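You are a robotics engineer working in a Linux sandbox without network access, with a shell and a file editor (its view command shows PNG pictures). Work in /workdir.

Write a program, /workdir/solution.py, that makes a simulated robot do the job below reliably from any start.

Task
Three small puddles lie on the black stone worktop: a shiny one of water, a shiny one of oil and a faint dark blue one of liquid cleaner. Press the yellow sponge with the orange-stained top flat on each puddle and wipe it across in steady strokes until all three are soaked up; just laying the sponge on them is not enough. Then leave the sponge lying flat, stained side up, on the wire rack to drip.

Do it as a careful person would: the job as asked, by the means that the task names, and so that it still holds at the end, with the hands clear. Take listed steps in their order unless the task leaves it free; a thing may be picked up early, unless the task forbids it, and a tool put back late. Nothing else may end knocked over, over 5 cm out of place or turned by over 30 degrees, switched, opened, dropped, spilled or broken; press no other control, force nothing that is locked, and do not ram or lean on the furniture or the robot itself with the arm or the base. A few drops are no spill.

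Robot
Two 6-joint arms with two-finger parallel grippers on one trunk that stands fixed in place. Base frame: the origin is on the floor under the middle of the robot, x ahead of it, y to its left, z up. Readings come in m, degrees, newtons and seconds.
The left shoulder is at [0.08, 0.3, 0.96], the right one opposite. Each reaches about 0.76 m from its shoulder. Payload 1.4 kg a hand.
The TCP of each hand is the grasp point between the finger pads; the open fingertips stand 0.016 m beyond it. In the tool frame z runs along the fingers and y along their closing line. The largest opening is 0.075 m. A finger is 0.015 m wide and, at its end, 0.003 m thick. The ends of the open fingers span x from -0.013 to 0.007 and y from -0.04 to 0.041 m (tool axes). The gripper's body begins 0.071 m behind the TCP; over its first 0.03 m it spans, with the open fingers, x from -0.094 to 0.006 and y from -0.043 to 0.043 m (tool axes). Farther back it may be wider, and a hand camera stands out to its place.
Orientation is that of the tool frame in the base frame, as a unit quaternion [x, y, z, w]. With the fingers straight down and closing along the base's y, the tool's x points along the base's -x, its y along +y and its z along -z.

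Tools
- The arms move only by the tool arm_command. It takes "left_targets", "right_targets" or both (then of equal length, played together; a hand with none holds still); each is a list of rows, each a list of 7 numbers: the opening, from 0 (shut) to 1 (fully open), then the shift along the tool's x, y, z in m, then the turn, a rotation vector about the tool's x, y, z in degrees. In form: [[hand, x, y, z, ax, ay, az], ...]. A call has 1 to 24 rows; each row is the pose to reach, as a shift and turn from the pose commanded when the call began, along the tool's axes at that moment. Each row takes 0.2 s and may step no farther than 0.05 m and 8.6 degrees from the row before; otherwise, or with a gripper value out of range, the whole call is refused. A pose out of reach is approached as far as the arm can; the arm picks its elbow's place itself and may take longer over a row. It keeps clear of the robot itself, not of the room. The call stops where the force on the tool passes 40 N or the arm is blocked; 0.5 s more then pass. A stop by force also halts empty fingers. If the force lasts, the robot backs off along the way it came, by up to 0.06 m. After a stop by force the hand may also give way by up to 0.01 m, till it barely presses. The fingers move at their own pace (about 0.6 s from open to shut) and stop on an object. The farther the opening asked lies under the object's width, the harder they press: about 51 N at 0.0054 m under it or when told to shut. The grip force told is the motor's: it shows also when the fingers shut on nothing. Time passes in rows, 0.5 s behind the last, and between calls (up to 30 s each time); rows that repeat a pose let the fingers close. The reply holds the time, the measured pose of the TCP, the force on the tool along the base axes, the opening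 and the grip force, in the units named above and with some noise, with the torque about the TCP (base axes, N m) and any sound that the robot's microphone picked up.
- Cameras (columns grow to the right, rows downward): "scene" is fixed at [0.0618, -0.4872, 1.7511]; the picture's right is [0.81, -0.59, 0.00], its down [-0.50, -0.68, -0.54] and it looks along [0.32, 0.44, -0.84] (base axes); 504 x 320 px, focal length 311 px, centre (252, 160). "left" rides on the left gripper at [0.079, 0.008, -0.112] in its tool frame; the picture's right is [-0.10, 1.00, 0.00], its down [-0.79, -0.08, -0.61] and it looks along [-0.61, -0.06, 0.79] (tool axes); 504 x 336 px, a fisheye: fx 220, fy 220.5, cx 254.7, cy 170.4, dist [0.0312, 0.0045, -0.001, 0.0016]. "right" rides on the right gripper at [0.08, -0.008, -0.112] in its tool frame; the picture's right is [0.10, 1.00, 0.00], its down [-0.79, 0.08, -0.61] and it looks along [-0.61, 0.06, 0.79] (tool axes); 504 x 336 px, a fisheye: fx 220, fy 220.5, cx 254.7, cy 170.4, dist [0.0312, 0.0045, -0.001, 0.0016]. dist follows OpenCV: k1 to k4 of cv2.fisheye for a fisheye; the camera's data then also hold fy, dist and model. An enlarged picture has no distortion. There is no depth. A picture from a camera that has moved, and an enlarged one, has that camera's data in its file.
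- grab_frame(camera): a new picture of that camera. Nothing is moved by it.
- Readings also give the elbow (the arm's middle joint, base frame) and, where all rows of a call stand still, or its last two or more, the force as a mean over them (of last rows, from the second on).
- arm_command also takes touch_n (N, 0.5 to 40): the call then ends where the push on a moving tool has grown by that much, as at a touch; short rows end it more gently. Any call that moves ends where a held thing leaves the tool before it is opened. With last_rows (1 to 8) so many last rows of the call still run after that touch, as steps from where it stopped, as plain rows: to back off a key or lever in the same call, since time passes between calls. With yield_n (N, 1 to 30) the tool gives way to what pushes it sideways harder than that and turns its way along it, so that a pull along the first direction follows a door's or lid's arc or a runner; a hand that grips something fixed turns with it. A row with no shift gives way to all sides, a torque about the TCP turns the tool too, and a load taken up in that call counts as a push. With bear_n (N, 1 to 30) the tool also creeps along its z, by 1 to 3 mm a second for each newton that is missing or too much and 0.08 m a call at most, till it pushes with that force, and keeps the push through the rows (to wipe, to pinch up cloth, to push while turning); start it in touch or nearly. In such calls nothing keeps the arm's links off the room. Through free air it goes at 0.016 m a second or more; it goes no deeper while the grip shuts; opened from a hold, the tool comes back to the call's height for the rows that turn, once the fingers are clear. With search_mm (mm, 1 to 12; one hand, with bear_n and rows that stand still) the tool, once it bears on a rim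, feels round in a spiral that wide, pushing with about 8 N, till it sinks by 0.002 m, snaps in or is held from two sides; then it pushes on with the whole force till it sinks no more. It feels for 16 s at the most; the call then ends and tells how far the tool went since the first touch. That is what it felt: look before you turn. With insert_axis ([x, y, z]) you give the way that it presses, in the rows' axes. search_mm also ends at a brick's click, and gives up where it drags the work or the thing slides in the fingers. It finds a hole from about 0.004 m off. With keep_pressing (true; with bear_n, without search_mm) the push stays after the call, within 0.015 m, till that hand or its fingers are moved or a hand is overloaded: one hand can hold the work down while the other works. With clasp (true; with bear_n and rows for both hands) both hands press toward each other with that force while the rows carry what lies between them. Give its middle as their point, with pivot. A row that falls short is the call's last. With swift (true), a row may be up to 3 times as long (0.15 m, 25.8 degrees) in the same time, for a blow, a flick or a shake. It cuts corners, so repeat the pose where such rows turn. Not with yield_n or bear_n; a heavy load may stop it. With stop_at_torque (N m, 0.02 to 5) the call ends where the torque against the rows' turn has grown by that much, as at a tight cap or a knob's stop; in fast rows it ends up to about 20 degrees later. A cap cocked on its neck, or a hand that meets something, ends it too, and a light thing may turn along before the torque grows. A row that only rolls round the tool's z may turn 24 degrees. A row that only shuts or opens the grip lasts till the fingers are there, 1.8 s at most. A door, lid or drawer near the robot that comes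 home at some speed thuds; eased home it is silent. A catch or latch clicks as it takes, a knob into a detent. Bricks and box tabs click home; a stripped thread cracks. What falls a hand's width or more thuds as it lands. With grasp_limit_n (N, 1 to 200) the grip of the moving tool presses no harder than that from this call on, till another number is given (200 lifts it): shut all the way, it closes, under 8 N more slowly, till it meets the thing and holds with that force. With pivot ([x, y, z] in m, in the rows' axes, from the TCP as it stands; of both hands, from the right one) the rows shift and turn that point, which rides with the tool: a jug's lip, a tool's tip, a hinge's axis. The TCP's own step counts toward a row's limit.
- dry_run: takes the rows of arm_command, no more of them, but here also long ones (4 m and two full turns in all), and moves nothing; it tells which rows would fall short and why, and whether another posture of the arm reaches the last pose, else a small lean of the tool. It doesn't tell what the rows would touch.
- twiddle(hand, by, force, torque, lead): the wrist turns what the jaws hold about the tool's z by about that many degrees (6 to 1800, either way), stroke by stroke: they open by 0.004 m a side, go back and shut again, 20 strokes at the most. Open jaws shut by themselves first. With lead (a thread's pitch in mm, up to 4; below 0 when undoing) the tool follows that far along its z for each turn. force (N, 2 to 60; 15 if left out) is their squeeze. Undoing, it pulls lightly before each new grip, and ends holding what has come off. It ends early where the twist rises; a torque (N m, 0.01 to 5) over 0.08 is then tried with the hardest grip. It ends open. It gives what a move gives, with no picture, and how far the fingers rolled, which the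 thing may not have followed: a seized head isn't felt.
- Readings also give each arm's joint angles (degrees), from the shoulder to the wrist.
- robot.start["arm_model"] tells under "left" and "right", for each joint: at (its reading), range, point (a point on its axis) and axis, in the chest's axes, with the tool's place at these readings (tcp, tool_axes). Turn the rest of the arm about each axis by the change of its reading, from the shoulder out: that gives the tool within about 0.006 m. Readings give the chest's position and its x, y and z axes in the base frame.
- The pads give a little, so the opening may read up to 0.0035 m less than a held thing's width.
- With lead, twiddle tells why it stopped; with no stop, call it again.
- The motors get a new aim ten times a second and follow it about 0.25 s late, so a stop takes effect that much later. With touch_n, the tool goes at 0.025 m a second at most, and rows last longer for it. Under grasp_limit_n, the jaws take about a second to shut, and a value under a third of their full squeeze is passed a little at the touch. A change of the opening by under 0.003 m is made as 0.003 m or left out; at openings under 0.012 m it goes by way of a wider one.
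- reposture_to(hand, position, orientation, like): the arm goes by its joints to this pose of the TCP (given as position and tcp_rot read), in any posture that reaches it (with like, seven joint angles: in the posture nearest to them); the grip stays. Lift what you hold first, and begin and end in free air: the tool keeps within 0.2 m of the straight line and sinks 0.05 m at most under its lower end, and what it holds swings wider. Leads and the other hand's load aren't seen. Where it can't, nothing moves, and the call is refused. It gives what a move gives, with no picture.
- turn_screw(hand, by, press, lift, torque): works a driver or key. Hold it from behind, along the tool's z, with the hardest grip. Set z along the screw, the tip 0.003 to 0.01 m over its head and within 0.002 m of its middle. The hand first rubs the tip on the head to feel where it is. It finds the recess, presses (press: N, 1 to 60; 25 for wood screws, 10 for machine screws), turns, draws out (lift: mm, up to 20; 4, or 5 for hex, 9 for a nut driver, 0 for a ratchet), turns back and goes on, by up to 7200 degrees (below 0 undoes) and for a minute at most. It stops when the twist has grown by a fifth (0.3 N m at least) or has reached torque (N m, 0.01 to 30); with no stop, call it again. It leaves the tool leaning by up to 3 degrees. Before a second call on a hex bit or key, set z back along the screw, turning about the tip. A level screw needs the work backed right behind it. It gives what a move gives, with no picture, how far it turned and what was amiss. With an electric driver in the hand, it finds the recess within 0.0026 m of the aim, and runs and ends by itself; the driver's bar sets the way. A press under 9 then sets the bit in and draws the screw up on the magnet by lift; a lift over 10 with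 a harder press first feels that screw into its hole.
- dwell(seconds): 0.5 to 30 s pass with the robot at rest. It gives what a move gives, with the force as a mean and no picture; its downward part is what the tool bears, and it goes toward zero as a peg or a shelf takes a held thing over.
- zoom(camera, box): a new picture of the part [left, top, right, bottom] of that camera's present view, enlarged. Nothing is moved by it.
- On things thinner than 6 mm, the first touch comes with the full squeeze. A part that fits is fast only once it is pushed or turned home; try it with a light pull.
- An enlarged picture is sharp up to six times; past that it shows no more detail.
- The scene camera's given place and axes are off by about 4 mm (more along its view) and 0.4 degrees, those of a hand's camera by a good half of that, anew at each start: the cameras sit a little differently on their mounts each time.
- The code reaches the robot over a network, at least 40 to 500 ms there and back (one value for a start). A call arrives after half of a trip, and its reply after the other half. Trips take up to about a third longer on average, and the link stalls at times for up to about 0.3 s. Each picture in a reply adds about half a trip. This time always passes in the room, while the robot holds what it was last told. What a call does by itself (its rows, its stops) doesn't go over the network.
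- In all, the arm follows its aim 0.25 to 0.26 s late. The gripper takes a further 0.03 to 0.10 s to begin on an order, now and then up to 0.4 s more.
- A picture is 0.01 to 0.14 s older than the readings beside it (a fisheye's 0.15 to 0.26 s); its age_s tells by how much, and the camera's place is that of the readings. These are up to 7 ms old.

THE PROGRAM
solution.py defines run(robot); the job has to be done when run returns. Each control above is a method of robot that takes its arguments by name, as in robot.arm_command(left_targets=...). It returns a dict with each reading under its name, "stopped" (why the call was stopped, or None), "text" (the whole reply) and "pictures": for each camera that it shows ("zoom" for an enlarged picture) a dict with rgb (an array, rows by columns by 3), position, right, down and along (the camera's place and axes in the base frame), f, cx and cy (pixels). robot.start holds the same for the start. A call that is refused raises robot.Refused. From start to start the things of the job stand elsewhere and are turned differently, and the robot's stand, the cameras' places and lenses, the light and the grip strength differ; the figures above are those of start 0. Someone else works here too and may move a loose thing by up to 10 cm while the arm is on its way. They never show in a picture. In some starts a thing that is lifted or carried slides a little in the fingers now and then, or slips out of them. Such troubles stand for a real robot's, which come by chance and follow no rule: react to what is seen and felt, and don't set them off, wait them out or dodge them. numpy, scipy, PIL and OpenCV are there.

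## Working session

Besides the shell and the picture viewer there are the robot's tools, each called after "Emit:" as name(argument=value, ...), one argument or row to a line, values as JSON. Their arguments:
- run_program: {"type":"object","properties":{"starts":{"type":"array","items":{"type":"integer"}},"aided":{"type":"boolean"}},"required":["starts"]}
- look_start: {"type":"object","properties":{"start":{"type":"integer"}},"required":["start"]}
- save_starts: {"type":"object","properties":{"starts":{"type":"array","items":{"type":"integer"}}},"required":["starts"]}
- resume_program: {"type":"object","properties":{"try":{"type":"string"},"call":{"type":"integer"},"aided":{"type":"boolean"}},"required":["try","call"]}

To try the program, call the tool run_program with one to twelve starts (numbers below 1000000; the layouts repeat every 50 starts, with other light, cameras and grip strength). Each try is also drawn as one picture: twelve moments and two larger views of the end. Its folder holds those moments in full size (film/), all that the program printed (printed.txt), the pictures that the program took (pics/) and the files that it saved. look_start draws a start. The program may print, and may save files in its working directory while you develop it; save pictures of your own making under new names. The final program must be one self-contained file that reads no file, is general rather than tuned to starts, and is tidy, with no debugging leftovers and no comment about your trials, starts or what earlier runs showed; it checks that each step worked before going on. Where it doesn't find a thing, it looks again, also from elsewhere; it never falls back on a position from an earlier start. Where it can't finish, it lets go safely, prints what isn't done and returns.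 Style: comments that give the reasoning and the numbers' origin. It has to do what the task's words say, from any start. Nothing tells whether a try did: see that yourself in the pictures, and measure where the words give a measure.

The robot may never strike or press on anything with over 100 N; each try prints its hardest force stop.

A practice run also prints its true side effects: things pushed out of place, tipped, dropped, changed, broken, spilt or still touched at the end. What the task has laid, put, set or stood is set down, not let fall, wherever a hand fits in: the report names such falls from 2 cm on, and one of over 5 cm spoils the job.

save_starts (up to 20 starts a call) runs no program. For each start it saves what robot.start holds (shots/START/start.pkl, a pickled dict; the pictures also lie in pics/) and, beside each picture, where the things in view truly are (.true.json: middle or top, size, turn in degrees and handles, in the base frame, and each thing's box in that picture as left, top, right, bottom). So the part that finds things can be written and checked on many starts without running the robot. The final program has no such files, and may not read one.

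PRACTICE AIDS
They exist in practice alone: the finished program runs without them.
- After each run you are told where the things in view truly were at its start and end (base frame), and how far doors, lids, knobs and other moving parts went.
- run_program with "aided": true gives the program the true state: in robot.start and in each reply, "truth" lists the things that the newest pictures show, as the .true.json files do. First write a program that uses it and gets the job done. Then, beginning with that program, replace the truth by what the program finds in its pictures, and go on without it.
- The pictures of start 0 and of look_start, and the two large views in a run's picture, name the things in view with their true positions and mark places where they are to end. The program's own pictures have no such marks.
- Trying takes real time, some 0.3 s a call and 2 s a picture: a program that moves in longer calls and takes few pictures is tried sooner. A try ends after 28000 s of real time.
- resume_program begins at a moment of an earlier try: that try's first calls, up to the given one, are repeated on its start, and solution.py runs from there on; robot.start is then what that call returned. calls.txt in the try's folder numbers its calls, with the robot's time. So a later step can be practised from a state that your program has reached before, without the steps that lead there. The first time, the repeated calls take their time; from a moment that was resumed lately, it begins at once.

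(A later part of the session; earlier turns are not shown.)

```bash
cd /workdir/dev; cat parts/e_job.py
```

```text
FINGERTIP = np.array([-0.003, 0.0, 0.016])
GRIP = np.array([-0.005, 0.0, 0.009])
GRIP_WIDTH = 0.034
ENTRY = np.array([0.075, 0.0, 0.0])
TILTS = range(34, 47, 2)
CARRY = 0.018
MARGIN = 0.018
VIEWPOINTS = [("right", 10, 24), ("right", 31, 28), ("left", -10, 24), ("left", -31, 28)]


class GiveUp(Exception):
    pass


class Slipped(Exception):
    pass


def heading_of(rot):
    return np.degrees(np.arctan2(-rot[0, 1], rot[1, 1]))


def folded(heading, to, period=180):
    return (heading - to + period / 2) % period - period / 2 + to


def grip_pose(centre, heading, tilt):
    return centre + turn("z", heading) @ GRIP, tool_rotation(heading, tilt)


class Job:
    def __init__(self, robot):
        self.robot = robot
        self.left, self.right = Arm(robot, "left"), Arm(robot, "right")
        self.scene = robot.start["pictures"]["scene"]
        self.rack = None
        self.holder = None

    # ---- looking

    def frame(self, camera):
        return self.robot.grab_frame(camera=camera)["pictures"][camera]

    def zoom(self, camera, whole, pixels):
        size = whole["rgb"].shape[1::-1]
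        low, high = (np.clip(bound(pixels, 0), 0, size).astype(int) for bound in (np.min, np.max))
        if min(high - low) < 12:
            return []
        return [self.robot.zoom(camera=camera, box=[*low.tolist(), *high.tolist()])["pictures"]["zoom"]]

    def scene_zoom(self, centre, half):
        return self.zoom("scene", self.scene, project(self.scene, box_corners(centre, half)))

    def stand_back(self, arm):
        if arm.aim_pos[2] < TABLE + 0.08:
            arm.move([*arm.aim_pos[:2], TABLE + 0.09], speed=0.12)
        if abs(arm.bearing(arm.aim_pos) - 70 * arm.outward) > 1:
            arm.swing_to(70 * arm.outward)

    def clear_view(self):
        self.stand_back(self.left)
        self.stand_back(self.right)

    def survey(self):
        self.clear_view()
        half = np.ptp(AREA, axis=1) / [4, 6]
        pictures = [picture for i in (1, 3) for j in (1, 3, 5)
                    for picture in self.scene_zoom([*AREA[:, 0] + half * [i, j], TABLE], [*half, 0])]
        self.rack, score = fit_rack(pictures)
        log("rack", self.rack.centre, self.rack.heading, score, truth_now(self.robot, "drying rack"))  # DEV
        return pictures

    def floor_under(self, point):
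        return TABLE + (RACK[2] if self.rack.inset(point) > 0 else 0)

    def find_sponge(self):
        self.clear_view()
        picture = self.frame("scene")
        chroma, yellow = sponge_colours(picture["rgb"], 0.6)
        labels, count = ndimage.label(ndimage.binary_opening((chroma > 0.35 * picture["rgb"][..., 0]) & (chroma > 0) & ~yellow, np.ones((3, 3))))
        patches = []
        for label in range(1, count + 1):
            rows, cols = np.nonzero(labels == label)
            place = ground_point(picture, (cols.mean() + 0.5, rows.mean() + 0.5), TABLE + SPONGE[2])
            area = len(rows) / pixels_per_metre(picture, place) ** 2
            if np.all((place[:2] > AREA[:, 0]) & (place[:2] < AREA[:, 1])) and 0.0006 < area < 0.012:
                patches.append((abs(np.log(area / 0.0045)), tuple(place)))
        for _, place in sorted(patches)[:3]:
            centre = np.array([*place[:2], self.floor_under(place) + SPONGE[2] / 2])
            for close in self.scene_zoom(centre, [0.075, 0.075, 0.02]):
                mask = sponge_mask(close, centre)
                if mask is None:
                    continue
                found, rot, share = max((fit_box(close, mask, centre, turn("z", heading), [0.02, 0.02, 0.001, 0.2, 0.2, 40])
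                                         for heading in (0, 60, 120)), key=lambda fit: fit[2])
                log("scene fit", found, heading_of(rot), share, truth_now(self.robot))  # DEV
                if share > 0.6:
                    return found, heading_of(rot)
        raise GiveUp("the sponge can't be found")

    def hand_fit(self, arm, centre, heading):
        whole = self.frame(arm.hand)
        for close in self.zoom(arm.hand, whole, project(whole, box_corners(centre, [0.07, 0.07, 0.02]))):
            mask = sponge_mask(close, centre)
            if mask is not None:
                found, rot, share = fit_box(close, mask, centre, turn("z", heading), [0.02, 0.02, 0.01, 4, 4, 8])
                log("hand fit", found - centre, Rotation.from_matrix(turn("z", heading).T @ rot).as_rotvec(degrees=True), share)  # DEV
                if share > 0.6 and np.linalg.norm(found - centre) < 0.03 and angle_between(rot, turn("z", heading)) < 12:
                    return found, rot
        return None

    def views(self):
        pictures = self.survey()
        centre, heading = self.find_sponge()
        sponge = box_corners(centre, SPONGE / 2, heading)
        overview = View(pictures, self.rack, sponge)
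        yield overview
        for hand, bearing, tilt in VIEWPOINTS:
            arm, other = (self.left, self.right) if hand == "left" else (self.right, self.left)
            self.stand_back(other)
            arm.opening = 1.0
            arm.swing_to(bearing)
            arm.move(arm.linkage.base * [1, 1, 0] + (0.345 + abs(bearing) * 0.002) * unit(bearing) + 1.10 * UP,
                     tool_rotation(-15 * arm.outward, tilt), settle=2)
            whole = self.frame(hand)
            pictures = [picture for left in (70, 235) for picture in self.zoom(hand, whole, [(left, 0), (left + 200, 165)])]
            yield View(aligned(pictures, overview), self.rack, sponge)

    def find_puddles(self):
        self.first_views = []
        spots = {liquid: [] for liquid in LIQUIDS}
        for view in self.views():
            self.first_views.append(view)
            for liquid in LIQUIDS:
                spots[liquid] += view.spots(liquid)
            puddles = {liquid: agreed(spots[liquid]) for liquid in LIQUIDS}
            if all(puddles.values()):
                break
        for liquid, pair in puddles.items():  # DEV
            log("puddle", liquid, [(self.first_views.index(s.view), round(float(s.score), 3), np.round(s.points.mean(0)[:2], 3).tolist(), np.round(np.ptp(s.points, axis=0)[:2], 3).tolist()) for s in pair or []])  # DEV
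        return {liquid: pair for liquid, pair in puddles.items() if pair}

    def still_wet(self, puddles):
        later = dict(zip(self.first_views, self.views()))
        remains = {liquid: np.vstack([spot.remains(later[spot.view]) for spot in pair]) for liquid, pair in puddles.items()}
        log("remains", {liquid: [len(spot.remains(later[spot.view])) for spot in pair] for liquid, pair in puddles.items()})  # DEV
        return {liquid: points for liquid, points in remains.items() if len(points) * PITCH**2 > 0.0002}

    # ---- taking the sponge

    def reaches(self, arm, centre, heading, tilt):
        pos, rot = grip_pose(centre, heading, tilt)
        return arm.linkage.spare(pos + CARRY * UP, rot) > 0.010

    def can_grasp(self, arm, centre, heading, tilt):
        lane = centre + np.array([[x, y, 0] for x in (0, -0.04, -0.08) for y in (-0.042, 0.042)] + [[-0.15, 0, 0], [-0.22, 0, 0]]) @ turn("z", heading).T
        free = self.rack.inset(centre) > 0 or np.all(self.rack.inset(lane) < [-0.008] * 6 + [-0.02] * 2)
        return free and self.reaches(arm, centre, heading, tilt)

    def handy_place(self, arm, centre, heading, tilt):
        options = [(np.hypot(dx, dy) + 0.0007 * abs(twist), dx, dy, twist) for dx in np.arange(-0.2, 0.01, 0.02)
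                   for dy in np.arange(-0.16, 0.17, 0.02) for twist in range(-60, 61, 15)]
        for _, dx, dy, twist in sorted(options):
            place = centre + [dx, dy, 0]
            if (self.rack.inset(box_corners(place, SPONGE / 2, heading + twist)).max() < -0.015
                    and all(self.can_grasp(arm, place + [0.015, y, 0], heading + twist + off, tilt) for y in (-0.005, 0.005) for off in (-6, 6))):
                return place, heading + twist
        raise GiveUp("the sponge lies out of reach")

    def drag(self, arm, centre, heading, goal, goal_heading):
        bearing, twist = arm.bearing(centre), goal_heading - heading

        def path(short, tilt):
            shares = np.linspace(0, 1, 7)
            tips = [centre + (goal - centre) * k + (SPONGE[2] / 2 - 0.014) * UP - short * unit(bearing + twist * k) for k in shares]
            rots = [tool_rotation(bearing + twist * (k - 0.25), tilt) for k in shares]
            return [(tip - rot @ FINGERTIP, rot) for tip, rot in zip(tips, rots)]

        paths = (path(short, tilt) for short in (0, 0.01, 0.02) for tilt in range(24, 55, 2))
        poses = next((poses for poses in paths if all(arm.linkage.spare(pos + 0.03 * UP, rot) > 0.008 for pos, rot in poses)), None)
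        if poses is None:
            raise GiveUp("the sponge lies out of reach")
        pos, rot = poses[0]
        log("drag", centre, heading, goal, goal_heading)  # DEV
        arm.opening = 0.4
        arm.swing_to(bearing)
        arm.move(pos + 0.07 * UP - 0.07 * unit(bearing), rot, settle=1)
        seen = self.hand_fit(arm, centre, heading)
        if seen is None:
            return
        shift = seen[0] - centre
        arm.move(pos + shift + 0.035 * UP)
        arm.move(pos + shift, speed=0.05, settle=1)
        arm.follow([(pos + shift, rot) for pos, rot in poses], speed=0.04)
        arm.move(arm.aim_pos + 0.07 * UP, speed=0.1)

    def grasp(self, arm, centre, heading, tilt):
        level = turn("z", heading)
        tool = tool_rotation(0, tilt)
        arm.opening = 1.0
        arm.swing_to(arm.bearing(centre + level @ (GRIP - ENTRY)))
        found = centre
        for height in (0.06, 0.02):
            arm.move(found + level @ (GRIP - ENTRY) + height * UP, level @ tool, settle=1)
            seen = self.hand_fit(arm, found, heading)
            if seen is None:
                return False
            found, rot = seen
            yaw, _, roll = Rotation.from_matrix(rot).as_euler("ZYX", degrees=True)
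            level = turn("z", yaw) @ turn("x", roll)
        arm.steer(found + level @ (GRIP - ENTRY), level @ tool)
        arm.steer(found + level @ (GRIP - ENTRY / 2))
        arm.steer(found + level @ GRIP)
        log("entered", level.T @ (arm.pos - found) - GRIP, truth_now(self.robot))  # DEV
        self.grip_rot = turn("z", -heading) @ arm.aim_rot
        self.grip_shift = arm.pos - grip_pose(centre, heading, tilt)[0]
        self.taken_at = centre, heading
        arm.set_opening(GRIP_WIDTH / OPENING, 3)
        log("gripped", arm.width, arm.grip_force, self.grip_shift, truth_now(self.robot))  # DEV
        self.holder = arm
        self.frame(arm.hand)  # DEV
        if arm.grip_force < 3:
            self.release()
            return False
        return True

    def take(self, arm, tilts):
        for _ in range(8):
            centre, heading = self.find_sponge()
            heading = folded(heading, arm.bearing(centre))
            tilt = next((tilt for tilt in tilts if self.can_grasp(arm, centre, heading, tilt)), None)
            log("take", arm.hand, tilts, tilt)  # DEV
            if tilt is None:
                self.drag(arm, centre, heading, *self.handy_place(arm, centre, heading, tilts[-1]))
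            elif self.grasp(arm, centre, heading, tilt):
                return tilt
        raise GiveUp("the sponge can't be picked up")

    # ---- with the sponge in hand

    def held_pose(self, centre, heading, lift=0.0):
        return centre + turn("z", heading) @ GRIP + self.grip_shift + lift * UP, turn("z", heading) @ self.grip_rot

    def carry(self, poses, **options):
        arm = self.holder
        done = arm.follow(poses, **options)
        if not done or arm.grip_force < 3:
            raise Slipped

    def release(self):
        arm, self.holder = self.holder, None
        arm.set_opening(1.0, 3)
        back = -unit(heading_of(arm.aim_rot))
        arm.follow([(arm.aim_pos + 0.03 * back + 0.02 * UP, arm.aim_rot), (arm.aim_pos + 0.06 * back + 0.07 * UP, arm.aim_rot)], speed=0.08)

    def lift(self, height):
        arm = self.holder
        self.carry([(arm.aim_pos + height * UP, arm.aim_rot)], speed=0.08)

    def set_down(self, centre, heading):
        self.carry([self.held_pose(centre, heading, CARRY)], speed=0.12, settle=1)
        self.holder.steer(self.held_pose(centre, heading, -0.002)[0])
        log("set down", centre, heading, truth_now(self.robot))  # DEV
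        self.release()

    def strokes(self, points):
        heading = np.clip(folded(self.rack.heading, 0, 90), -10, 10)
        level = turn("z", heading)
        local = points @ level
        start, end = local[:, 0].max() + MARGIN - SPONGE[0] / 2, local[:, 0].min() - 0.04
        ends = lambda y: np.array([[start, y, TABLE + SPONGE[2] / 2], [end, y, TABLE + SPONGE[2] / 2]]) @ level.T
        right, left = local[:, 1].min() - MARGIN + SPONGE[1] / 2, local[:, 1].max() + MARGIN - SPONGE[1] / 2
        lanes = [y for y in np.arange(min(left, right), max(left, right) + 0.002, 0.002)
                 if max(self.rack.inset(box_corners(p, SPONGE / 2, heading)).max() for p in ends(y)) < -0.004]
        if not lanes:
            return []
        return [(*ends(y), heading) for y in np.linspace(lanes[0], lanes[-1], 1 + int(np.ceil((lanes[-1] - lanes[0]) / 0.024)))]

    def stroke(self, start, end, heading):
        arm = self.holder
        self.carry([self.held_pose(start, heading, CARRY)], speed=0.12)
        pos, rot = self.held_pose(start, heading, -0.005)
        self.carry([(pos, rot)], speed=0.06)
        press = dict(bear_n=3, insert_axis=(rot.T @ -UP).tolist())
        eased = rot @ turn("y", -6)
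        self.carry([], settle=4, **press)
        self.carry([(pos - 0.025 * unit(heading), eased), (pos + end - start, eased)], speed=0.04, **press)
        if not hasattr(self, "peeked"):  # DEV
            self.peeked = self.scene_zoom(arm.pos, [0.06, 0.06, 0.03]), self.frame("right"), log(truth_now(self.robot))  # DEV
        self.carry([(arm.aim_pos + 0.03 * UP, rot)], speed=0.08, settle=1)
        arm.aim_pos = np.r_[arm.aim_pos[:2], arm.pos[2] + 0.005]
        self.lift(self.held_pose(end, heading, CARRY)[0][2] - arm.aim_pos[2])

    def wipe(self, strokes):
        tilts = [tilt for tilt in TILTS if all(self.reaches(self.right, start, heading, tilt) for start, _, heading in strokes)] or TILTS[-1:]
        for _ in range(5):
            self.take(self.right, tilts)
            try:
                self.lift(CARRY)
                while strokes:
                    self.stroke(*strokes[0])
                    strokes = strokes[1:]
                self.set_down(*self.taken_at)
                return
            except Slipped:
                log("SLIPPED", self.holder.reply["stopped"], truth_now(self.robot))  # DEV
                self.release()
        raise GiveUp("the sponge keeps slipping")

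    def rack_place(self, arm, tilt):
        options = [(self.rack.inset(box_corners(centre, SPONGE / 2, heading)).min(), centre, heading)
                   for x in np.arange(-0.12, 0.121, 0.01) for y in np.arange(-0.07, 0.071, 0.01)
                   for centre in [self.rack.centre + turn("z", self.rack.heading) @ [x, y, SPONGE[2] / 2]]
                   for heading in (0, -20 * arm.outward, -40 * arm.outward)]
        options.sort(key=lambda o: (-round(min(o[0], 0.035), 3), np.linalg.norm(o[1] - arm.linkage.base)))
        return next((option for option in options if self.reaches(arm, *option[1:], tilt)), (-1, None, None))

    def on_rack(self):
        self.survey()
        centre, heading = self.find_sponge()
        inset = self.rack.inset(box_corners(centre, SPONGE / 2, heading)).min()
        log("inset", inset)  # DEV
        return inset > 0.015

    def leave_on_rack(self):
        for _ in range(4):
            arm = max((self.right, self.left), key=lambda arm: min(self.rack_place(arm, TILTS[-1])[0], 0.03))
            best = min(self.rack_place(arm, TILTS[-1])[0], 0.03)
            tilt = self.take(arm, [tilt for tilt in TILTS if self.rack_place(arm, tilt)[0] >= best])
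            _, centre, heading = self.rack_place(arm, tilt)
            try:
                self.lift(centre[2] + CARRY - self.taken_at[0][2])
                self.set_down(centre, heading)
            except Slipped:
                log("SLIPPED", self.holder.reply["stopped"], truth_now(self.robot))  # DEV
                self.release()
            if self.on_rack():
                return
        raise GiveUp("the sponge isn't on the rack")


def run(robot):
    job = Job(robot)
    try:
        puddles = job.find_puddles()
        wet = {liquid: np.vstack([spot.points for spot in pair]) for liquid, pair in puddles.items()}
        for _ in range(3):
            if not wet:
                break
            job.wipe([stroke for points in sorted(wet.values(), key=lambda p: p[:, 0].mean()) for stroke in job.strokes(points)])
            wet = job.still_wet(puddles)
        job.leave_on_rack()
        print("wet", list(wet), "missing", set(LIQUIDS) - set(puddles))
    except GiveUp as reason:
        print("Not done:", reason)
```

```bash
cd /workdir/dev; cat parts/b_sponge.py parts/c_map.py parts/d_puddle.py
```

```text
SPONGE = np.array([0.094, 0.064, 0.034])


def ground_point(picture, pixel, height):
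    """Where the ray through a pixel of an undistorted picture meets a level plane."""
    ray = (np.asarray(picture["along"])
           + np.asarray(picture["right"]) * (pixel[0] - picture["cx"]) / picture["f"]
           + np.asarray(picture["down"]) * (pixel[1] - picture["cy"]) / picture["f"])
    return picture["position"] + ray * (height - picture["position"][2]) / min(ray[2], -1e-3)


def sponge_shape(radius=0.006, bevel=0.002):
    arcs = [(sx * (SPONGE[0] / 2 - radius + (radius - inset) * np.cos(a)),
             sy * (SPONGE[1] / 2 - radius + (radius - inset) * np.sin(a)),
             sz * (SPONGE[2] / 2 - bevel + inset))
            for sx in (-1, 1) for sy in (-1, 1) for sz in (-1, 1)
            for inset in (0, bevel) for a in np.radians([0, 30, 60, 90])]
    return np.array(arcs)


def sponge_colours(rgb, blur):
    red, green, blue = np.moveaxis(cv2.GaussianBlur(rgb.astype(np.float32), (0, 0), blur), -1, 0)
    bright = np.maximum(red, green)
    chroma = np.where(bright > blue, bright - np.minimum(red, blue), 0)
    yellow = (green > 0.74 * red) & (green < 1.1 * red)
    warm = chroma > np.maximum(25, np.where(yellow, 0.34, 0.25) * bright)
    return chroma * warm, yellow


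def pixels_per_metre(picture, point):
    return picture["f"] / ((point - picture["position"]) @ picture["along"])


def sponge_mask(picture, centre):
    px = pixels_per_metre(picture, centre)
    chroma, yellow = sponge_colours(picture["rgb"], max(0.6, 0.0004 * px))
    u, v = project(picture, centre)
    rows, cols = np.indices(chroma.shape)
    near = (np.hypot(cols - u, rows - v) < 0.045 * px) & (chroma > 0)
    if near.sum() < 0.0005 * px**2:
        return None
    mask = chroma > np.where(yellow, 0.45, 0.3) * np.percentile(chroma[near], 70)
    disc = lambda size: cv2.getStructuringElement(cv2.MORPH_ELLIPSE, (int(size * px) | 1,) * 2)
    mask = cv2.morphologyEx(mask.astype(np.uint8), cv2.MORPH_OPEN, disc(0.002))
    mask = ndimage.binary_fill_holes(cv2.morphologyEx(mask, cv2.MORPH_CLOSE, disc(0.007)))
    labels, count = ndimage.label(cv2.morphologyEx(mask.astype(np.uint8), cv2.MORPH_OPEN, disc(0.008)))
    if count == 0:
        return None
    return labels == 1 + np.argmax(ndimage.sum(near, labels, np.arange(1, count + 1)))


def outline(picture, points):
    return cv2.convexHull(project(picture, points).astype(np.float32))[:, 0].astype(float)


def filled(shape, polygon):
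    return cv2.fillConvexPoly(np.zeros(shape, np.uint8), np.round((polygon - 0.5) * 16).astype(np.int32), 1, shift=4) > 0


def outward_normals(hull):
    normal = (np.roll(hull, -1, 0) - hull)[:, ::-1] * [1, -1]
    return normal / (np.linalg.norm(normal, axis=1, keepdims=True) + 1e-9)


def colour_edges(colourful, hull, reach):
    along = np.r_[0, np.cumsum(np.linalg.norm(np.roll(hull, -1, 0) - hull, axis=1))]
    at = np.linspace(0, along[-1], 120, endpoint=False)
    start = np.stack([np.interp(at, along, np.r_[line, line[0]]) for line in hull.T], -1)
    normal = outward_normals(hull)[np.searchsorted(along, at, "right") - 1]
    rays = start[:, None] + normal[:, None] * np.arange(-reach, reach, 0.25)[:, None]
    profile = ndimage.map_coordinates(colourful, [rays[..., 1] - 0.5, rays[..., 0] - 0.5], order=1, cval=np.nan)
    whole = np.isfinite(profile).all(1)
    return rays[whole, np.argmin(np.gradient(profile[whole], axis=1), 1)]


def fit_box(picture, mask, centre, rot, spread):
    shape = sponge_shape()
    px = pixels_per_metre(picture, centre)

    def pose(x):
        x = (x - 10) * spread
        return centre + x[:3], Rotation.from_rotvec(x[3:], degrees=True).as_matrix() @ rot

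    def hull_at(x):
        c, r = pose(x)
        return outline(picture, c + shape @ r.T)

    def gaps(x, edge):
        hull = hull_at(x)
        normal = outward_normals(hull)
        return (edge @ normal.T - np.sum(hull * normal, 1)).max(1) / px

    def improve(x, edge, tolerance):
        def misfit(x):
            gap = gaps(x, edge) / tolerance
            return np.r_[0.5 * np.sign(gap) * np.sqrt(np.log1p(gap**2)), x - 10]
        return least_squares(misfit, x, diff_step=1e-3, max_nfev=25).x

    edge = max(cv2.findContours(mask.astype(np.uint8), cv2.RETR_EXTERNAL, cv2.CHAIN_APPROX_NONE)[0], key=len)[:, 0]
    edge = edge[np.all((edge > 0) & (edge < np.array(mask.shape[::-1]) - 1), axis=1)] + 0.5
    x = improve(np.full(6, 10.0), edge[::1 + len(edge) // 120], 0.004)
    smooth = cv2.GaussianBlur(picture["rgb"].astype(np.float32), (0, 0), max(1.0, 0.0005 * px))
    colourful = np.sqrt(np.ptp(smooth, axis=-1) + 10)
    for reach in (0.007, 0.004, 0.003):
        edge = colour_edges(colourful, hull_at(x), reach * px)
        x = improve(x, edge, reach / 4)
    return *pose(x), np.sum(np.abs(gaps(x, edge)) < 0.0015) / 120


PITCH = 0.001
AREA = np.array([[0.30, 0.88], [-0.44, 0.46]])
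RACK = np.array([0.38, 0.26, 0.018])


def map_points(height=TABLE):
    xs, ys = (np.arange(low, high, PITCH) for low, high in AREA)
    return np.stack([*np.meshgrid(xs, ys, indexing="ij"), np.full((len(xs), len(ys)), height)], -1)


def top_view(pictures, points):
    total, weight = np.zeros(points.shape, np.float32), np.zeros(points.shape[:2], np.float32)
    for picture in pictures:
        pixel = project(picture, points).astype(np.float32) - 0.5
        inside = np.minimum(pixel, np.array(picture["rgb"].shape[1::-1]) - 1 - pixel).min(-1).clip(0, 20)
        total += inside[..., None] * cv2.remap(picture["rgb"], pixel, None, cv2.INTER_LINEAR)
        weight += inside
    return total / np.maximum(weight, 1e-6)[..., None], weight > 0


def pattern(rgb, seen):
    grey = np.log(rgb.mean(-1) + 8)
    detail = cv2.GaussianBlur(grey, (0, 0), 3) - cv2.GaussianBlur(grey, (0, 0), 12)
    return np.tanh(detail / 0.1) * ndimage.binary_erosion(seen, iterations=12)


def aligned(pictures, reference):
    points = map_points()
    own = pattern(*top_view(pictures, points))
    camera = pictures[0]["position"]
    wanted = (pattern(reference.rgb, reference.covered) * reference.stone)[::5, ::5]
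    rays = points[::5, ::5][wanted != 0] - camera
    wanted = wanted[wanted != 0]

    def mismatch(error):
        turned = Rotation.from_rotvec(error, degrees=True).apply(rays)
        places = camera[:2] + turned[:, :2] * (TABLE - camera[2]) / turned[:, 2:]
        return -wanted @ ndimage.map_coordinates(own, ((places - AREA[:, 0]) / PITCH).T, order=1)

    coarse = min(([x, y, z] for x in range(-6, 7) for y in range(-6, 7) for z in (-4, 0, 4)), key=mismatch)
    error = minimize(mismatch, coarse, method="Nelder-Mead", options={"initial_simplex": coarse + np.eye(4, 3), "xatol": 0.05}).x
    back = Rotation.from_rotvec(-error, degrees=True)
    log("aligned", error, mismatch(error) / len(wanted), mismatch([0, 0, 0]) / len(wanted))  # DEV
    return [{**picture, **{axis: back.apply(np.array(picture[axis])) for axis in ("right", "down", "along")}} for picture in pictures]


def box_corners(centre, half, heading=0):
    signs = np.array([[x, y, z] for x in (-1, 1) for y in (-1, 1) for z in (-1, 1)])
    return centre + (signs * half) @ turn("z", heading).T


class Rack:
    def __init__(self, centre, heading):
        self.centre, self.heading = centre, heading

    def corners(self):
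        return box_corners(self.centre - RACK[2] / 2 * UP, RACK / 2, self.heading)

    def inset(self, points):
        """How far points lie inside the rack's outline (m); negative outside."""
        local = (np.asarray(points) - self.centre) @ turn("z", self.heading)
        return (RACK[:2] / 2 - np.abs(local[..., :2])).min(-1)


def fit_rack(pictures):
    view, seen = top_view(pictures, map_points(TABLE + RACK[2]))
    grey = cv2.GaussianBlur(np.log(view.mean(-1) + 8), (0, 0), 0.7)
    wire = grey - cv2.morphologyEx(grey, cv2.MORPH_OPEN, np.ones((7, 7))) > 0.35
    grid = cv2.morphologyEx(wire.astype(np.uint8), cv2.MORPH_CLOSE, cv2.getStructuringElement(cv2.MORPH_ELLIPSE, (15, 15)))
    down, across = np.gradient(grey)
    doubled = (down + 1j * across) ** 2
    lined = ndimage.gaussian_filter(doubled / (np.abs(doubled) + 0.003), 12)
    grid = np.where(seen, grid * np.clip(np.abs(lined) / 0.15, 0, 1) - 0.5, 0).astype(np.float32)
    main = np.degrees(np.angle(np.sum((lined**2)[grid > 0]))) / 4
    size = np.round(RACK[1::-1] / PITCH).astype(int)
    middle = np.array(grid.shape[::-1]) / 2
    best = -np.inf
    for heading in (main, main + 90):
        to_map = np.c_[turn("z", -heading)[:2, :2], middle - turn("z", -heading)[:2, :2] @ (550, 550)]
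        square = cv2.warpAffine(grid, to_map, (1100, 1100), flags=cv2.WARP_INVERSE_MAP)
        box = lambda size: cv2.boxFilter(square, -1, size.tolist(), normalize=False, borderType=cv2.BORDER_CONSTANT)
        score = (2 * box(size) - box(size + 30)) / size.prod()
        _, top, _, at = cv2.minMaxLoc(score)
        if top > best:
            best, rack = top, Rack(np.r_[AREA[:, 0] + PITCH * (to_map @ [*at, 1])[::-1], TABLE + RACK[2]], heading)
    return rack, best


LIQUIDS = {"water": 0.12, "oil": 0.025, "cleaner": 0.12}


def circle(radius, count):
    a = 2 * np.pi * np.arange(count) / count
    return np.round(radius / PITCH * np.c_[np.cos(a), np.sin(a)]).astype(int)


class Spot:
    def __init__(self, view, liquid, score, cell):
        self.view, self.liquid, self.score, self.cell = view, liquid, score, cell
        self.inside, self.around = view.levels(liquid, cell)
        wet = view.signs[liquid] > 0.6 * self.around + 0.4 * self.inside
        labels, _ = ndimage.label(ndimage.binary_opening(wet & view.stone & view.near(cell, 0.06), np.ones((5, 5))))
        self.wet = np.isin(labels, labels[view.near(cell, 0.025)]) & (labels > 0)
        self.points = view.points[self.wet]

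    def remains(self, later):
        contrast = self.inside - self.around
        usable = self.view.stone & later.stone & self.view.near(self.cell, 0.08)
        change = later.signs[self.liquid] - self.view.signs[self.liquid]
        drift = np.median(change[usable & ~self.view.near(self.cell, 0.06)])
        change = (change - drift) / contrast
        wet = np.where(self.wet, change > -0.3, change > 0.5) & (later.signs[self.liquid] - drift > self.around + 0.5 * contrast)
        return later.points[ndimage.binary_opening(wet & usable, np.ones((9, 9)))]


class View:
    def __init__(self, pictures, rack, sponge):
        self.points = map_points()
        self.rgb, self.covered = rgb, seen = top_view(pictures, self.points)
        smooth = cv2.medianBlur(rgb.round().astype(np.uint8), 9).astype(np.float32)
        red, green, blue = np.moveaxis(np.log(cv2.GaussianBlur(smooth, (0, 0), 2) + 8), -1, 0)
        light = (red + green + blue) / 3
        self.signs = {"water": light, "oil": (red + 2 * green) / 3 - blue - 0.1 * light, "cleaner": blue - red}
        camera = pictures[0]["position"]
        for box in (rack.corners(), sponge):
            mirrored = box * [1, 1, -1] + 2 * TABLE * UP
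            both = np.vstack([box, mirrored])
            flat = camera + (both - camera) * (TABLE - camera[2]) / (both[:, 2:] - camera[2])
            hull = cv2.convexHull(((flat[:, :2] - AREA[:, 0]) / PITCH)[:, ::-1].astype(np.int32))
            seen = seen & (cv2.dilate(cv2.fillConvexPoly(np.zeros(seen.shape, np.uint8), hull, 1), np.ones((9, 9))) == 0)
        self.seen = seen
        self.stone = seen & (self.signs["water"] < np.percentile(self.signs["water"][seen], 25) + 0.9)

    def samples(self, liquid, rows, cols):
        inner = np.vstack([circle(0.008, 6), circle(0.016, 10), circle(0.022, 14)])
        pad = 60
        take = lambda usable, spots: np.sort(np.pad(np.where(usable, self.signs[liquid], -9), pad, constant_values=-9)[
            np.add.outer(rows, spots[:, 0]) + pad, np.add.outer(cols, spots[:, 1]) + pad], -1)
        return take(self.stone, inner), take(self.stone, circle(0.052, 36))

    def levels(self, liquid, cell):
        return [np.median(values[values > -9]) for values in self.samples(liquid, *cell)]

    def near(self, cell, radius):
        return np.linalg.norm(self.points - self.points[cell], axis=-1) < radius

    def spots(self, liquid):
        rows, cols = np.mgrid[:self.stone.shape[0]:3, :self.stone.shape[1]:3]
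        inside, around = self.samples(liquid, rows, cols)
        score = np.where(around[..., -18] > -9, inside[..., 7] - around[..., -5], -9)
        peaks = (score == ndimage.maximum_filter(score, 21)) & (score > LIQUIDS[liquid])
        spots = [Spot(self, liquid, s, (r, c)) for s, r, c in zip(score[peaks], rows[peaks], cols[peaks])]
        return [spot for spot in spots if len(spot.points) * PITCH**2 > 0.001]


def agreed(spots):
    middle = lambda spot: spot.points.mean(0)
    pairs = [(a, b) for a in spots for b in spots if a.view is not b.view and np.linalg.norm(middle(a) - middle(b)) < 0.025]
    return max(pairs, key=lambda pair: min(spot.score for spot in pair), default=None)
```

```bash
cd /workdir; ls runs/014_start27 runs/014_start27/film; cut -c1-190 runs/014_start27/log.txt | head -90
```

```text
runs/014_start27:
calls.txt
film
film.png
log.txt
pics
printed.txt
solution.py

runs/014_start27/film:
00_0s.png
01_20s.png
02_52s.png
03_72s.png
04_97s.png
05_128s.png
06_151s.png
07_187s.png
08_202s.png
09_216s.png
10_244s.png
11_253s.png
  l t=3.4 p=[0.157, 0.562, 1.04] off=[1, -1, 0] rot=[0, 0, 0] tilt=12 hd=70 F=[0.7, -4.3, -4.5] w=0.0749 gf=0.1
  r t=6.3 p=[0.154, -0.564, 1.042] off=[-2, -1, 2] rot=[0, 0, 0] tilt=12 hd=-70 F=[1.9, -1.0, -0.2] w=0.0749 gf=0.0
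rack [0.6038, 0.1581, 0.918] 0.2635999917984009 0.5511 [([0.6, 0.16, 0.918], 0.0)]
scene fit [0.5869, -0.0306, 0.9175] -1.1724 0.975 ([0.584, -0.033, 0.917], -1.3, 0.932)
  r t=12.9 p=[0.334, -0.25, 1.039] off=[-2, 1, -1] rot=[0, 0, 0] tilt=12 hd=10 F=[-5.0, -1.8, -5.6] w=0.0749 gf=0.1
  r t=14.5 p=[0.421, -0.236, 1.098] off=[1, 0, -2] rot=[0, 0, 0] tilt=24 hd=15 F=[-5.1, 0.1, -4.6] w=0.0749 gf=0.0
aligned [-0.1318, -0.882, 1.2447] -0.09719999879598618 -0.03189999982714653
  r t=17.9 p=[0.299, -0.156, 1.038] off=[-1, 0, -2] rot=[0, 0, 0] tilt=12 hd=31 F=[-2.2, -2.6, -1.2] w=0.0749 gf=0.0
  r t=19.8 p=[0.409, -0.093, 1.099] off=[0, -2, -1] rot=[0, 0, 0] tilt=28 hd=15 F=[-3.5, -3.2, -5.4] w=0.0749 gf=0.1
aligned [0.4159, -0.579, 1.5104] -0.11150000244379044 -0.03280000016093254
  r t=25.7 p=[0.155, -0.564, 1.041] off=[-1, 0, 1] rot=[0, 0, 0] tilt=12 hd=-70 F=[0.8, 1.2, 0.5] w=0.0749 gf=0.1
  l t=28.9 p=[0.333, 0.252, 1.039] off=[-3, 1, -1] rot=[0, 0, 0] tilt=12 hd=-10 F=[-0.2, 0.9, 0.5] w=0.0749 gf=0.2
  l t=30.6 p=[0.42, 0.238, 1.1] off=[0, 1, 0] rot=[0, 0, 0] tilt=24 hd=-15 F=[-1.4, -0.4, -0.6] w=0.0749 gf=0.0
aligned [1.3295, 1.1353, -0.877] -0.09809999912977219 -0.027300000190734863
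puddle water [(1, 0.331, [0.45, -0.154], [0.076, 0.088]), (3, 0.358, [0.453, -0.155], [0.075, 0.088])]
puddle oil [(2, 0.153, [0.733, -0.329], [0.066, 0.044]), (3, 0.257, [0.736, -0.343], [0.072, 0.09])]
puddle cleaner [(0, 0.347, [0.592, -0.148], [0.072, 0.095]), (1, 0.312, [0.592, -0.149], [0.077, 0.093])]
  l t=35.8 p=[0.157, 0.562, 1.04] off=[1, -1, 0] rot=[0, 0, 0] tilt=12 hd=70 F=[-2.2, -5.8, -5.0] w=0.0749 gf=0.0
scene fit [0.5869, -0.0306, 0.9175] -1.1987 0.975 ([0.584, -0.033, 0.917], -1.3, 0.932)
take right range(46, 48, 2) 46
  r t=40.5 p=[0.298, -0.156, 1.04] off=[-2, -1, 0] rot=[0, 0, 0] tilt=12 hd=31 F=[-3.0, -2.9, -4.4] w=0.0749 gf=0.0
  r t=42.7 p=[0.503, -0.03, 0.986] off=[-4, -1, 0] rot=[0, 0, 0] tilt=46 hd=-1 F=[0.3, -1.5, 0.9] w=0.0749 gf=0.0
hand fit [-0.0043, 0.0057, 0.004] [0.4612, 0.5562, 1.2818] 0.9917
  r t=44.4 p=[0.5, -0.025, 0.954] off=[-2, 0, 3] rot=[0, 0, 0] tilt=46 hd=-0 F=[0.5, -0.5, 1.5] w=0.0749 gf=0.2
hand fit [-0.0003, 0.0002, -0.0002] [0.5048, 0.6647, 1.6869] 0.975
  r t=46.1 p=[0.503, -0.024, 0.933] off=[-2, 1, 6] rot=[0, -1, 0] tilt=47 hd=0 F=[-0.8, 1.1, 1.8] w=0.0749 gf=0.0
  r t=47.2 p=[0.503, -0.025, 0.93] off=[-1, 1, 6] rot=[0, 0, 0] tilt=46 hd=0 F=[-0.4, -0.1, 2.1] w=0.0749 gf=0.1
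  r t=48.9 p=[0.538, -0.026, 0.928] off=[-3, 1, 3] rot=[0, -1, 0] tilt=47 hd=0 F=[-5.6, -3.5, -1.0] w=0.0749 gf=0.0
  r t=49.9 p=[0.54, -0.025, 0.93] off=[-2, 1, 3] rot=[0, -1, 0] tilt=47 hd=0 F=[-4.3, -3.0, -0.5] w=0.0749 gf=0.0
  r t=51.6 p=[0.576, -0.025, 0.931] off=[-3, 1, 4] rot=[0, -1, 0] tilt=47 hd=0 F=[-6.7, -3.1, -1.5] w=0.0749 gf=0.0
entered [-0.001, -0.0003, 0.001] ([0.608, -0.019, 0.917], 18.8, 0.932)
  r t=53.5 p=[0.577, -0.024, 0.932] off=[-2, 2, 5] rot=[0, -1, 0] tilt=47 hd=1 F=[-3.4, -2.8, 0.1] w=0.0353 gf=7.5
gripped 0.0353 7.5 [-0.0057, 0.0053, 0.0048] ([0.609, -0.019, 0.917], 20.8, 0.935)
  r t=55.6 p=[0.577, -0.024, 0.949] off=[-3, 2, 4] rot=[0, 0, 0] tilt=46 hd=0 F=[2.0, 1.6, -0.1] w=0.0353 gf=5.3 STOP stopped in row 2 (right hand): the held thing left the tool; the command
SLIPPED stopped in row 2 (right hand): the held thing left the tool; the commanded pose is now the measured one ([0.609, -0.019, 0.929], 20.6, 0.949)
  r t=57.3 p=[0.576, -0.024, 0.949] off=[0, 1, 0] rot=[0, 0, 0] tilt=46 hd=1 F=[-0.1, -0.3, 0.5] w=0.0749 gf=0.1
  r t=59.3 p=[0.518, -0.026, 1.006] off=[1, -1, -12] rot=[-1, 1, 0] tilt=45 hd=1 F=[-3.0, -4.1, -3.8] w=0.0749 gf=0.0
  r t=64.4 p=[0.155, -0.564, 1.041] off=[0, -1, 1] rot=[0, 0, 0] tilt=12 hd=-70 F=[-0.2, 3.3, -1.0] w=0.0749 gf=0.0
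scene fit [0.6096, -0.0151, 0.9174] 21.2892 0.9833 ([0.607, -0.018, 0.917], 21.4, 0.932)
take right range(46, 48, 2) None
drag [0.6096, -0.0151, 0.9174] 21.2892 [0.6096, -0.0351, 0.9174] 21.2892
  r t=69.7 p=[0.308, -0.169, 1.039] off=[-1, 2, -1] rot=[0, 0, 0] tilt=12 hd=27 F=[-2.0, -0.9, -3.0] w=0.0301 gf=0.2
  r t=72.0 p=[0.531, -0.054, 1.003] off=[-5, -1, 2] rot=[0, 0, 0] tilt=42 hd=27 F=[-5.8, -3.5, -2.1] w=0.0301 gf=0.1
hand fit [-0.0041, 0.0028, 0.0063] [0.1714, -0.0951, 1.4311] 0.975
  r t=73.6 p=[0.595, -0.02, 0.977] off=[1, -1, 5] rot=[0, -1, 0] tilt=43 hd=27 F=[-12.0, -6.6, -4.2] w=0.0301 gf=0.0
  r t=75.3 p=[0.597, -0.018, 0.949] off=[3, 1, 12] rot=[1, -2, 0] tilt=44 hd=27 F=[4.5, 3.4, 4.3] w=0.0301 gf=0.3
  r t=77.3 p=[0.598, -0.026, 0.95] off=[4, 12, 13] rot=[2, -2, 1] tilt=45 hd=28 F=[5.4, 4.4, 4.0] w=0.0301 gf=0.1
  r t=78.8 p=[0.594, -0.037, 1.011] off=[-1, 2, 4] rot=[1, 0, 0] tilt=43 hd=27 F=[-7.9, -3.0, -3.1] w=0.0301 gf=0.1
  r t=84.3 p=[0.157, -0.562, 1.041] off=[1, 1, 1] rot=[0, 0, 0] tilt=12 hd=-70 F=[-1.1, 5.7, -4.3] w=0.0301 gf=0.1
scene fit [0.6094, -0.0178, 0.9175] 21.9483 1.0 ([0.606, -0.02, 0.917], 21.7, 0.932)
take right range(46, 48, 2) None
drag [0.6094, -0.0178, 0.9175] 21.9483 [0.6094, -0.0378, 0.9175] 21.9483
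  r t=89.2 p=[0.305, -0.173, 1.037] off=[-4, -1, -3] rot=[0, 0, 0] tilt=12 hd=27 F=[-4.1, -3.8, -4.6] w=0.0301 gf=0.1
  r t=91.4 p=[0.531, -0.057, 1.005] off=[-5, -2, 5] rot=[0, 0, 0] tilt=42 hd=27 F=[-9.4, -4.6, -4.3] w=0.0301 gf=0.0
hand fit [-0.0036, 0.0021, 0.0065] [0.1036, -0.1393, 1.1671] 0.975
  r t=93.0 p=[0.592, -0.023, 0.98] off=[-2, -1, 8] rot=[0, -1, 0] tilt=43 hd=27 F=[-11.6, -7.1, -5.2] w=0.0301 gf=0.0
  r t=94.7 p=[0.596, -0.021, 0.949] off=[2, 0, 12] rot=[1, -1, 0] tilt=43 hd=27 F=[5.2, 2.1, 4.6] w=0.0301 gf=0.0
  r t=96.8 p=[0.597, -0.029, 0.95] off=[2, 13, 13] rot=[2, -2, 1] tilt=45 hd=28 F=[4.8, 4.4, 4.5] w=0.0301 gf=0.1
  r t=98.2 p=[0.593, -0.037, 1.01] off=[-1, 5, 3] rot=[1, 0, 0] tilt=42 hd=27 F=[-10.8, -6.1, -4.2] w=0.0301 gf=0.1
  r t=103.7 p=[0.155, -0.56, 1.04] off=[-1, 3, 0] rot=[0, 0, 0] tilt=12 hd=-70 F=[-0.5, 6.3, -4.6] w=0.0301 gf=0.1
scene fit [0.6098, -0.0196, 0.9175] 22.8296 0.9917 ([0.607, -0.022, 0.917], 22.9, 0.932)
take right range(46, 48, 2) 46
  r t=109.2 p=[0.307, -0.171, 1.04] off=[-1, -1, 0] rot=[0, 0, 0] tilt=12 hd=28 F=[1.2, -0.3, 0.4] w=0.0749 gf=0.1
  r t=111.5 p=[0.531, -0.054, 0.987] off=[-5, -3, 1] rot=[0, 0, 0] tilt=46 hd=23 F=[-4.2, -3.7, -0.8] w=0.0749 gf=0.1
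hand fit [-0.0045, 0.0038, 0.006] [-0.1261, -0.0199, 1.2918] 0.9833
  r t=113.0 p=[0.53, -0.051, 0.958] off=[-2, -2, 6] rot=[0, 0, 0] tilt=46 hd=24 F=[2.1, 1.1, 2.0] w=0.0749 gf=0.1
hand fit [-0.0007, 0.001, -0.0] [-0.0119, -0.0028, 1.4652] 0.9917
  r t=115.0 p=[0.535, -0.048, 0.936] off=[1, -2, 10] rot=[0, 0, -1] tilt=47 hd=24 F=[0.0, 0.4, 1.3] w=0.0749 gf=0.0
  r t=116.1 p=[0.531, -0.049, 0.928] off=[0, -3, 5] rot=[0, 0, -1] tilt=46 hd=24 F=[0.5, 0.5, 0.7] w=0.0749 gf=0.0
  r t=117.8 p=[0.565, -0.031, 0.932] off=[-1, -2, 5] rot=[0, -1, -1] tilt=47 hd=24 F=[-5.9, -3.6, -1.7] w=0.0749 gf=0.0
  r t=119.4 p=[0.6, -0.018, 0.932] off=[-2, -3, 4] rot=[0, 0, -1] tilt=46 hd=23 F=[-7.3, -4.5, -0.7] w=0.0749 gf=0.1
entered [-0.0008, -0.0013, -0.0008] ([0.633, -0.006, 0.917], 35.8, 0.933)
  r t=121.4 p=[0.602, -0.019, 0.934] off=[1, -3, 7] rot=[0, -1, -1] tilt=47 hd=23 F=[0.4, -0.5, 0.3] w=0.0339 gf=6.8 STOP stopped in row 2 (right hand): the held thing left the tool; the com
gripped 0.0339 6.8 [-0.0053, 0.0032, 0.0052] ([0.635, -0.003, 0.917], 35.7, 0.935)
  r t=123.2 p=[0.601, -0.021, 0.948] off=[-2, -2, -4] rot=[0, 1, 0] tilt=46 hd=24 F=[-13.4, -5.8, -4.5] w=0.0336 gf=6.3
  r t=125.9 p=[0.453, -0.181, 0.945] off=[1, 2, -4] rot=[0, 1, 1] tilt=45 hd=3 F=[0.2, 0.5, -0.1] w=0.0336 gf=6.2
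  r t=127.0 p=[0.454, -0.181, 0.934] off=[3, 2, 8] rot=[0, -1, 1] tilt=47 hd=3 F=[1.9, 0.6, 3.6] w=0.0339 gf=6.4
  r t=128.4 p=[0.456, -0.181, 0.931] off=[4, 2, 5] rot=[1, -1, 1] tilt=47 hd=3 F=[-1.8, 0.1, 4.1] w=0.0339 gf=7.2
  r t=131.7 p=[0.395, -0.176, 0.92] off=[32, 8, -6] rot=[4, -8, -1] tilt=60 hd=1 F=[4.9, 0.7, 3.9] w=0.0336 gf=6.2
([0.436, -0.177, 0.939], 21.1, 0.987)
  r t=133.7 p=[0.372, -0.183, 0.92] off=[9, 0, -37] rot=[0, -2, 0] tilt=48 hd=2 F=[-0.5, -1.3, -2.2] w=0.0325 gf=0.1
SLIPPED None ([0.41, -0.19, 0.948], 84.5, 0.996)
  r t=135.4 p=[0.37, -0.181, 0.92] off=[8, 2, -36] rot=[1, -1, 0] tilt=47 hd=2 F=[0.8, 2.1, 0.9] w=0.0745 gf=0.0
  r t=137.5 p=[0.306, -0.188, 0.981] off=[3, -2, -45] rot=[0, 1, 1] tilt=45 hd=2 F=[1.6, -1.5, -2.7] w=0.0745 gf=0.1
  r t=142.5 p=[0.159, -0.562, 0.999] off=[3, 2, -41] rot=[0, 0, 0] tilt=12 hd=-70 F=[-0.7, 3.8, -3.2] w=0.0745 gf=0.0
scene fit [0.3967, -0.1862, 0.9172] 52.2055 0.7833 ([0.415, -0.188, 0.948], 53.3, 0.995)
take right range(46, 48, 2) 46
  r t=146.6 p=[0.338, -0.25, 1.0] off=[2, 1, -40] rot=[0, 0, 0] tilt=12 hd=10 F=[-5.5, -2.1, -4.5] w=0.0745 gf=0.0
  r t=149.1 p=[0.351, -0.25, 0.945] off=[3, -1, -41] rot=[0, 0, 0] tilt=46 hd=52 F=[2.1, 0.2, 0.6] w=0.0745 gf=0.1
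hand fit [0.0036, 0.0034, 0.0164] [-0.3761, -5.4466, -4.5472] 0.725
```

```bash
cd /workdir; ls runs/014_start27/pics | grep png | head -60 | tr '\n' ' '; cat dev/sheet.py; cat dev/look.py; cat dev/common.py
```

```text
000_left.png 000_right.png 000_scene.png 004_zoom.png 005_zoom.png 006_zoom.png 007_zoom.png 008_zoom.png 009_zoom.png 010_scene.png 011_scene.png 012_zoom.png 013_scene.png 017_right.png 018_zoom.png 019_zoom.png 023_right.png 024_zoom.png 025_zoom.png 030_left.png 032_zoom.png 033_zoom.png 036_scene.png 037_zoom.png 038_scene.png 042_right.png 043_zoom.png 045_right.png 046_zoom.png 053_scene.png 055_scene.png 056_right.png 058_scene.png 063_scene.png 064_zoom.png 065_scene.png 069_right.png 070_zoom.png 078_scene.png 079_zoom.png 080_scene.png 084_right.png 085_zoom.png 093_scene.png 094_zoom.png 095_scene.png 099_right.png 100_zoom.png 102_right.png 103_zoom.png 109_scene.png 111_scene.png 112_right.png 119_zoom.png 120_right.png 121_scene.png 123_scene.png 128_scene.png 129_zoom.png 130_scene.png import sys,glob,cv2,numpy as np,os
# sheet.py RUN [cols] [scale] [pattern...]
d=sorted(glob.glob(f'/workdir/runs/{sys.argv[1]}*'))[0]
n=int(sys.argv[2]) if len(sys.argv)>2 else 4
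sc=float(sys.argv[3]) if len(sys.argv)>3 else 0.75
pats=sys.argv[4:] or ['*']
fs=sorted({f for p in pats for f in glob.glob(f'{d}/pics/{p}.png') if not os.path.basename(f).startswith('000')})
ims=[]
for f in fs:
    im=cv2.imread(f); s=min(504/im.shape[1],336/im.shape[0]); im=cv2.resize(im,None,fx=s,fy=s,interpolation=cv2.INTER_AREA)
    o=np.zeros((336,504,3),np.uint8); o[:im.shape[0],:im.shape[1]]=im
    o=cv2.resize(o,None,fx=sc,fy=sc,interpolation=cv2.INTER_AREA)
    cv2.putText(o,os.path.basename(f)[:-4],(3,14),0,0.5,(0,255,255),1); ims.append(o)
while len(ims)%n: ims.append(np.zeros_like(ims[0]))
cv2.imwrite('/workdir/view/a.png',np.vstack([np.hstack(ims[i:i+n]) for i in range(0,len(ims),n)]))
# look.py RUN x0 x1 y0 y1 res cols pic-groups...   ortho views
from t_fit import *
import sys
from common import ortho,gam
exec(open('parts/c_map.py').read())
d=sorted(glob.glob(f'../runs/{sys.argv[1]}*'))[0]
a=list(map(float,sys.argv[2:7])); AREA=np.array(a[:4]).reshape(2,2); PITCH=a[4]
ims=[]
for g in sys.argv[8:]:
    im,ok=top_view([LP(glob.glob(f'{d}/pics/{int(k):03d}_*.png')[0]) for k in g.split(',')],map_points())
    v=np.ascontiguousarray(gam(np.clip(im*1.6,0,255),0.8)[::-1,::-1]); cv2.putText(v,g,(3,14),0,0.5,(255,255,0),1); ims.append(v)
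save('../view/a.png',tile(ims,int(sys.argv[7])))
import pickle, json, numpy as np, cv2
def load(i): return pickle.load(open(f'/workdir/shots/{i}/start.pkl','rb'))
def truth(i,c='scene'): return json.load(open(f'/workdir/shots/{i}/pics/000_{c}.true.json'))['things']
def project(p, P):
    d=np.asarray(P,float)-np.asarray(p['position'])
    x=d@np.asarray(p['right']); y=d@np.asarray(p['down']); z=d@np.asarray(p['along'])
    if p.get('model')=='fisheye':
        r=np.hypot(x,y)+1e-12; th=np.arctan2(r,z); k=p['dist']
        td=th*(1+k[0]*th**2+k[1]*th**4+k[2]*th**6+k[3]*th**8)
        return p['cx']+p['f']*td*x/r, p['cy']+p['fy']*td*y/r, th<1.35
    ok=z>0.01; z=np.where(ok,z,1)
    return p['cx']+p['f']*x/z, p['cy']+p.get('fy',p['f'])*y/z, ok
def ortho(p,z=0.9,x=(0.3,0.8),y=(-0.35,0.35),res=0.001,interp=cv2.INTER_CUBIC):
    xs=np.arange(x[1],x[0],-res); ys=np.arange(y[1],y[0],-res)
    X,Y=np.meshgrid(xs,ys,indexing='ij')
    u,v,ok=project(p,np.stack([X,Y,np.full_like(X,z)],-1))
    u=np.where(ok,u,-10)
    return cv2.remap(p['rgb'],(u-0.5).astype(np.float32),(v-0.5).astype(np.float32),interp)
def loadpic(path):
    p=json.load(open(path[:-4]+'.json')); p['rgb']=cv2.imread(path)[:,:,::-1].copy(); return p
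def gam(im,g=0.6): return (255*(im/255.)**g).astype(np.uint8)
def tile(ims,n):
    ims=list(ims)
    while len(ims)%n: ims.append(np.zeros_like(ims[0]))
    return np.vstack([np.hstack(ims[i:i+n]) for i in range(0,len(ims),n)])
def save(path,im): cv2.imwrite(path,np.ascontiguousarray(im[:,:,::-1]))
```

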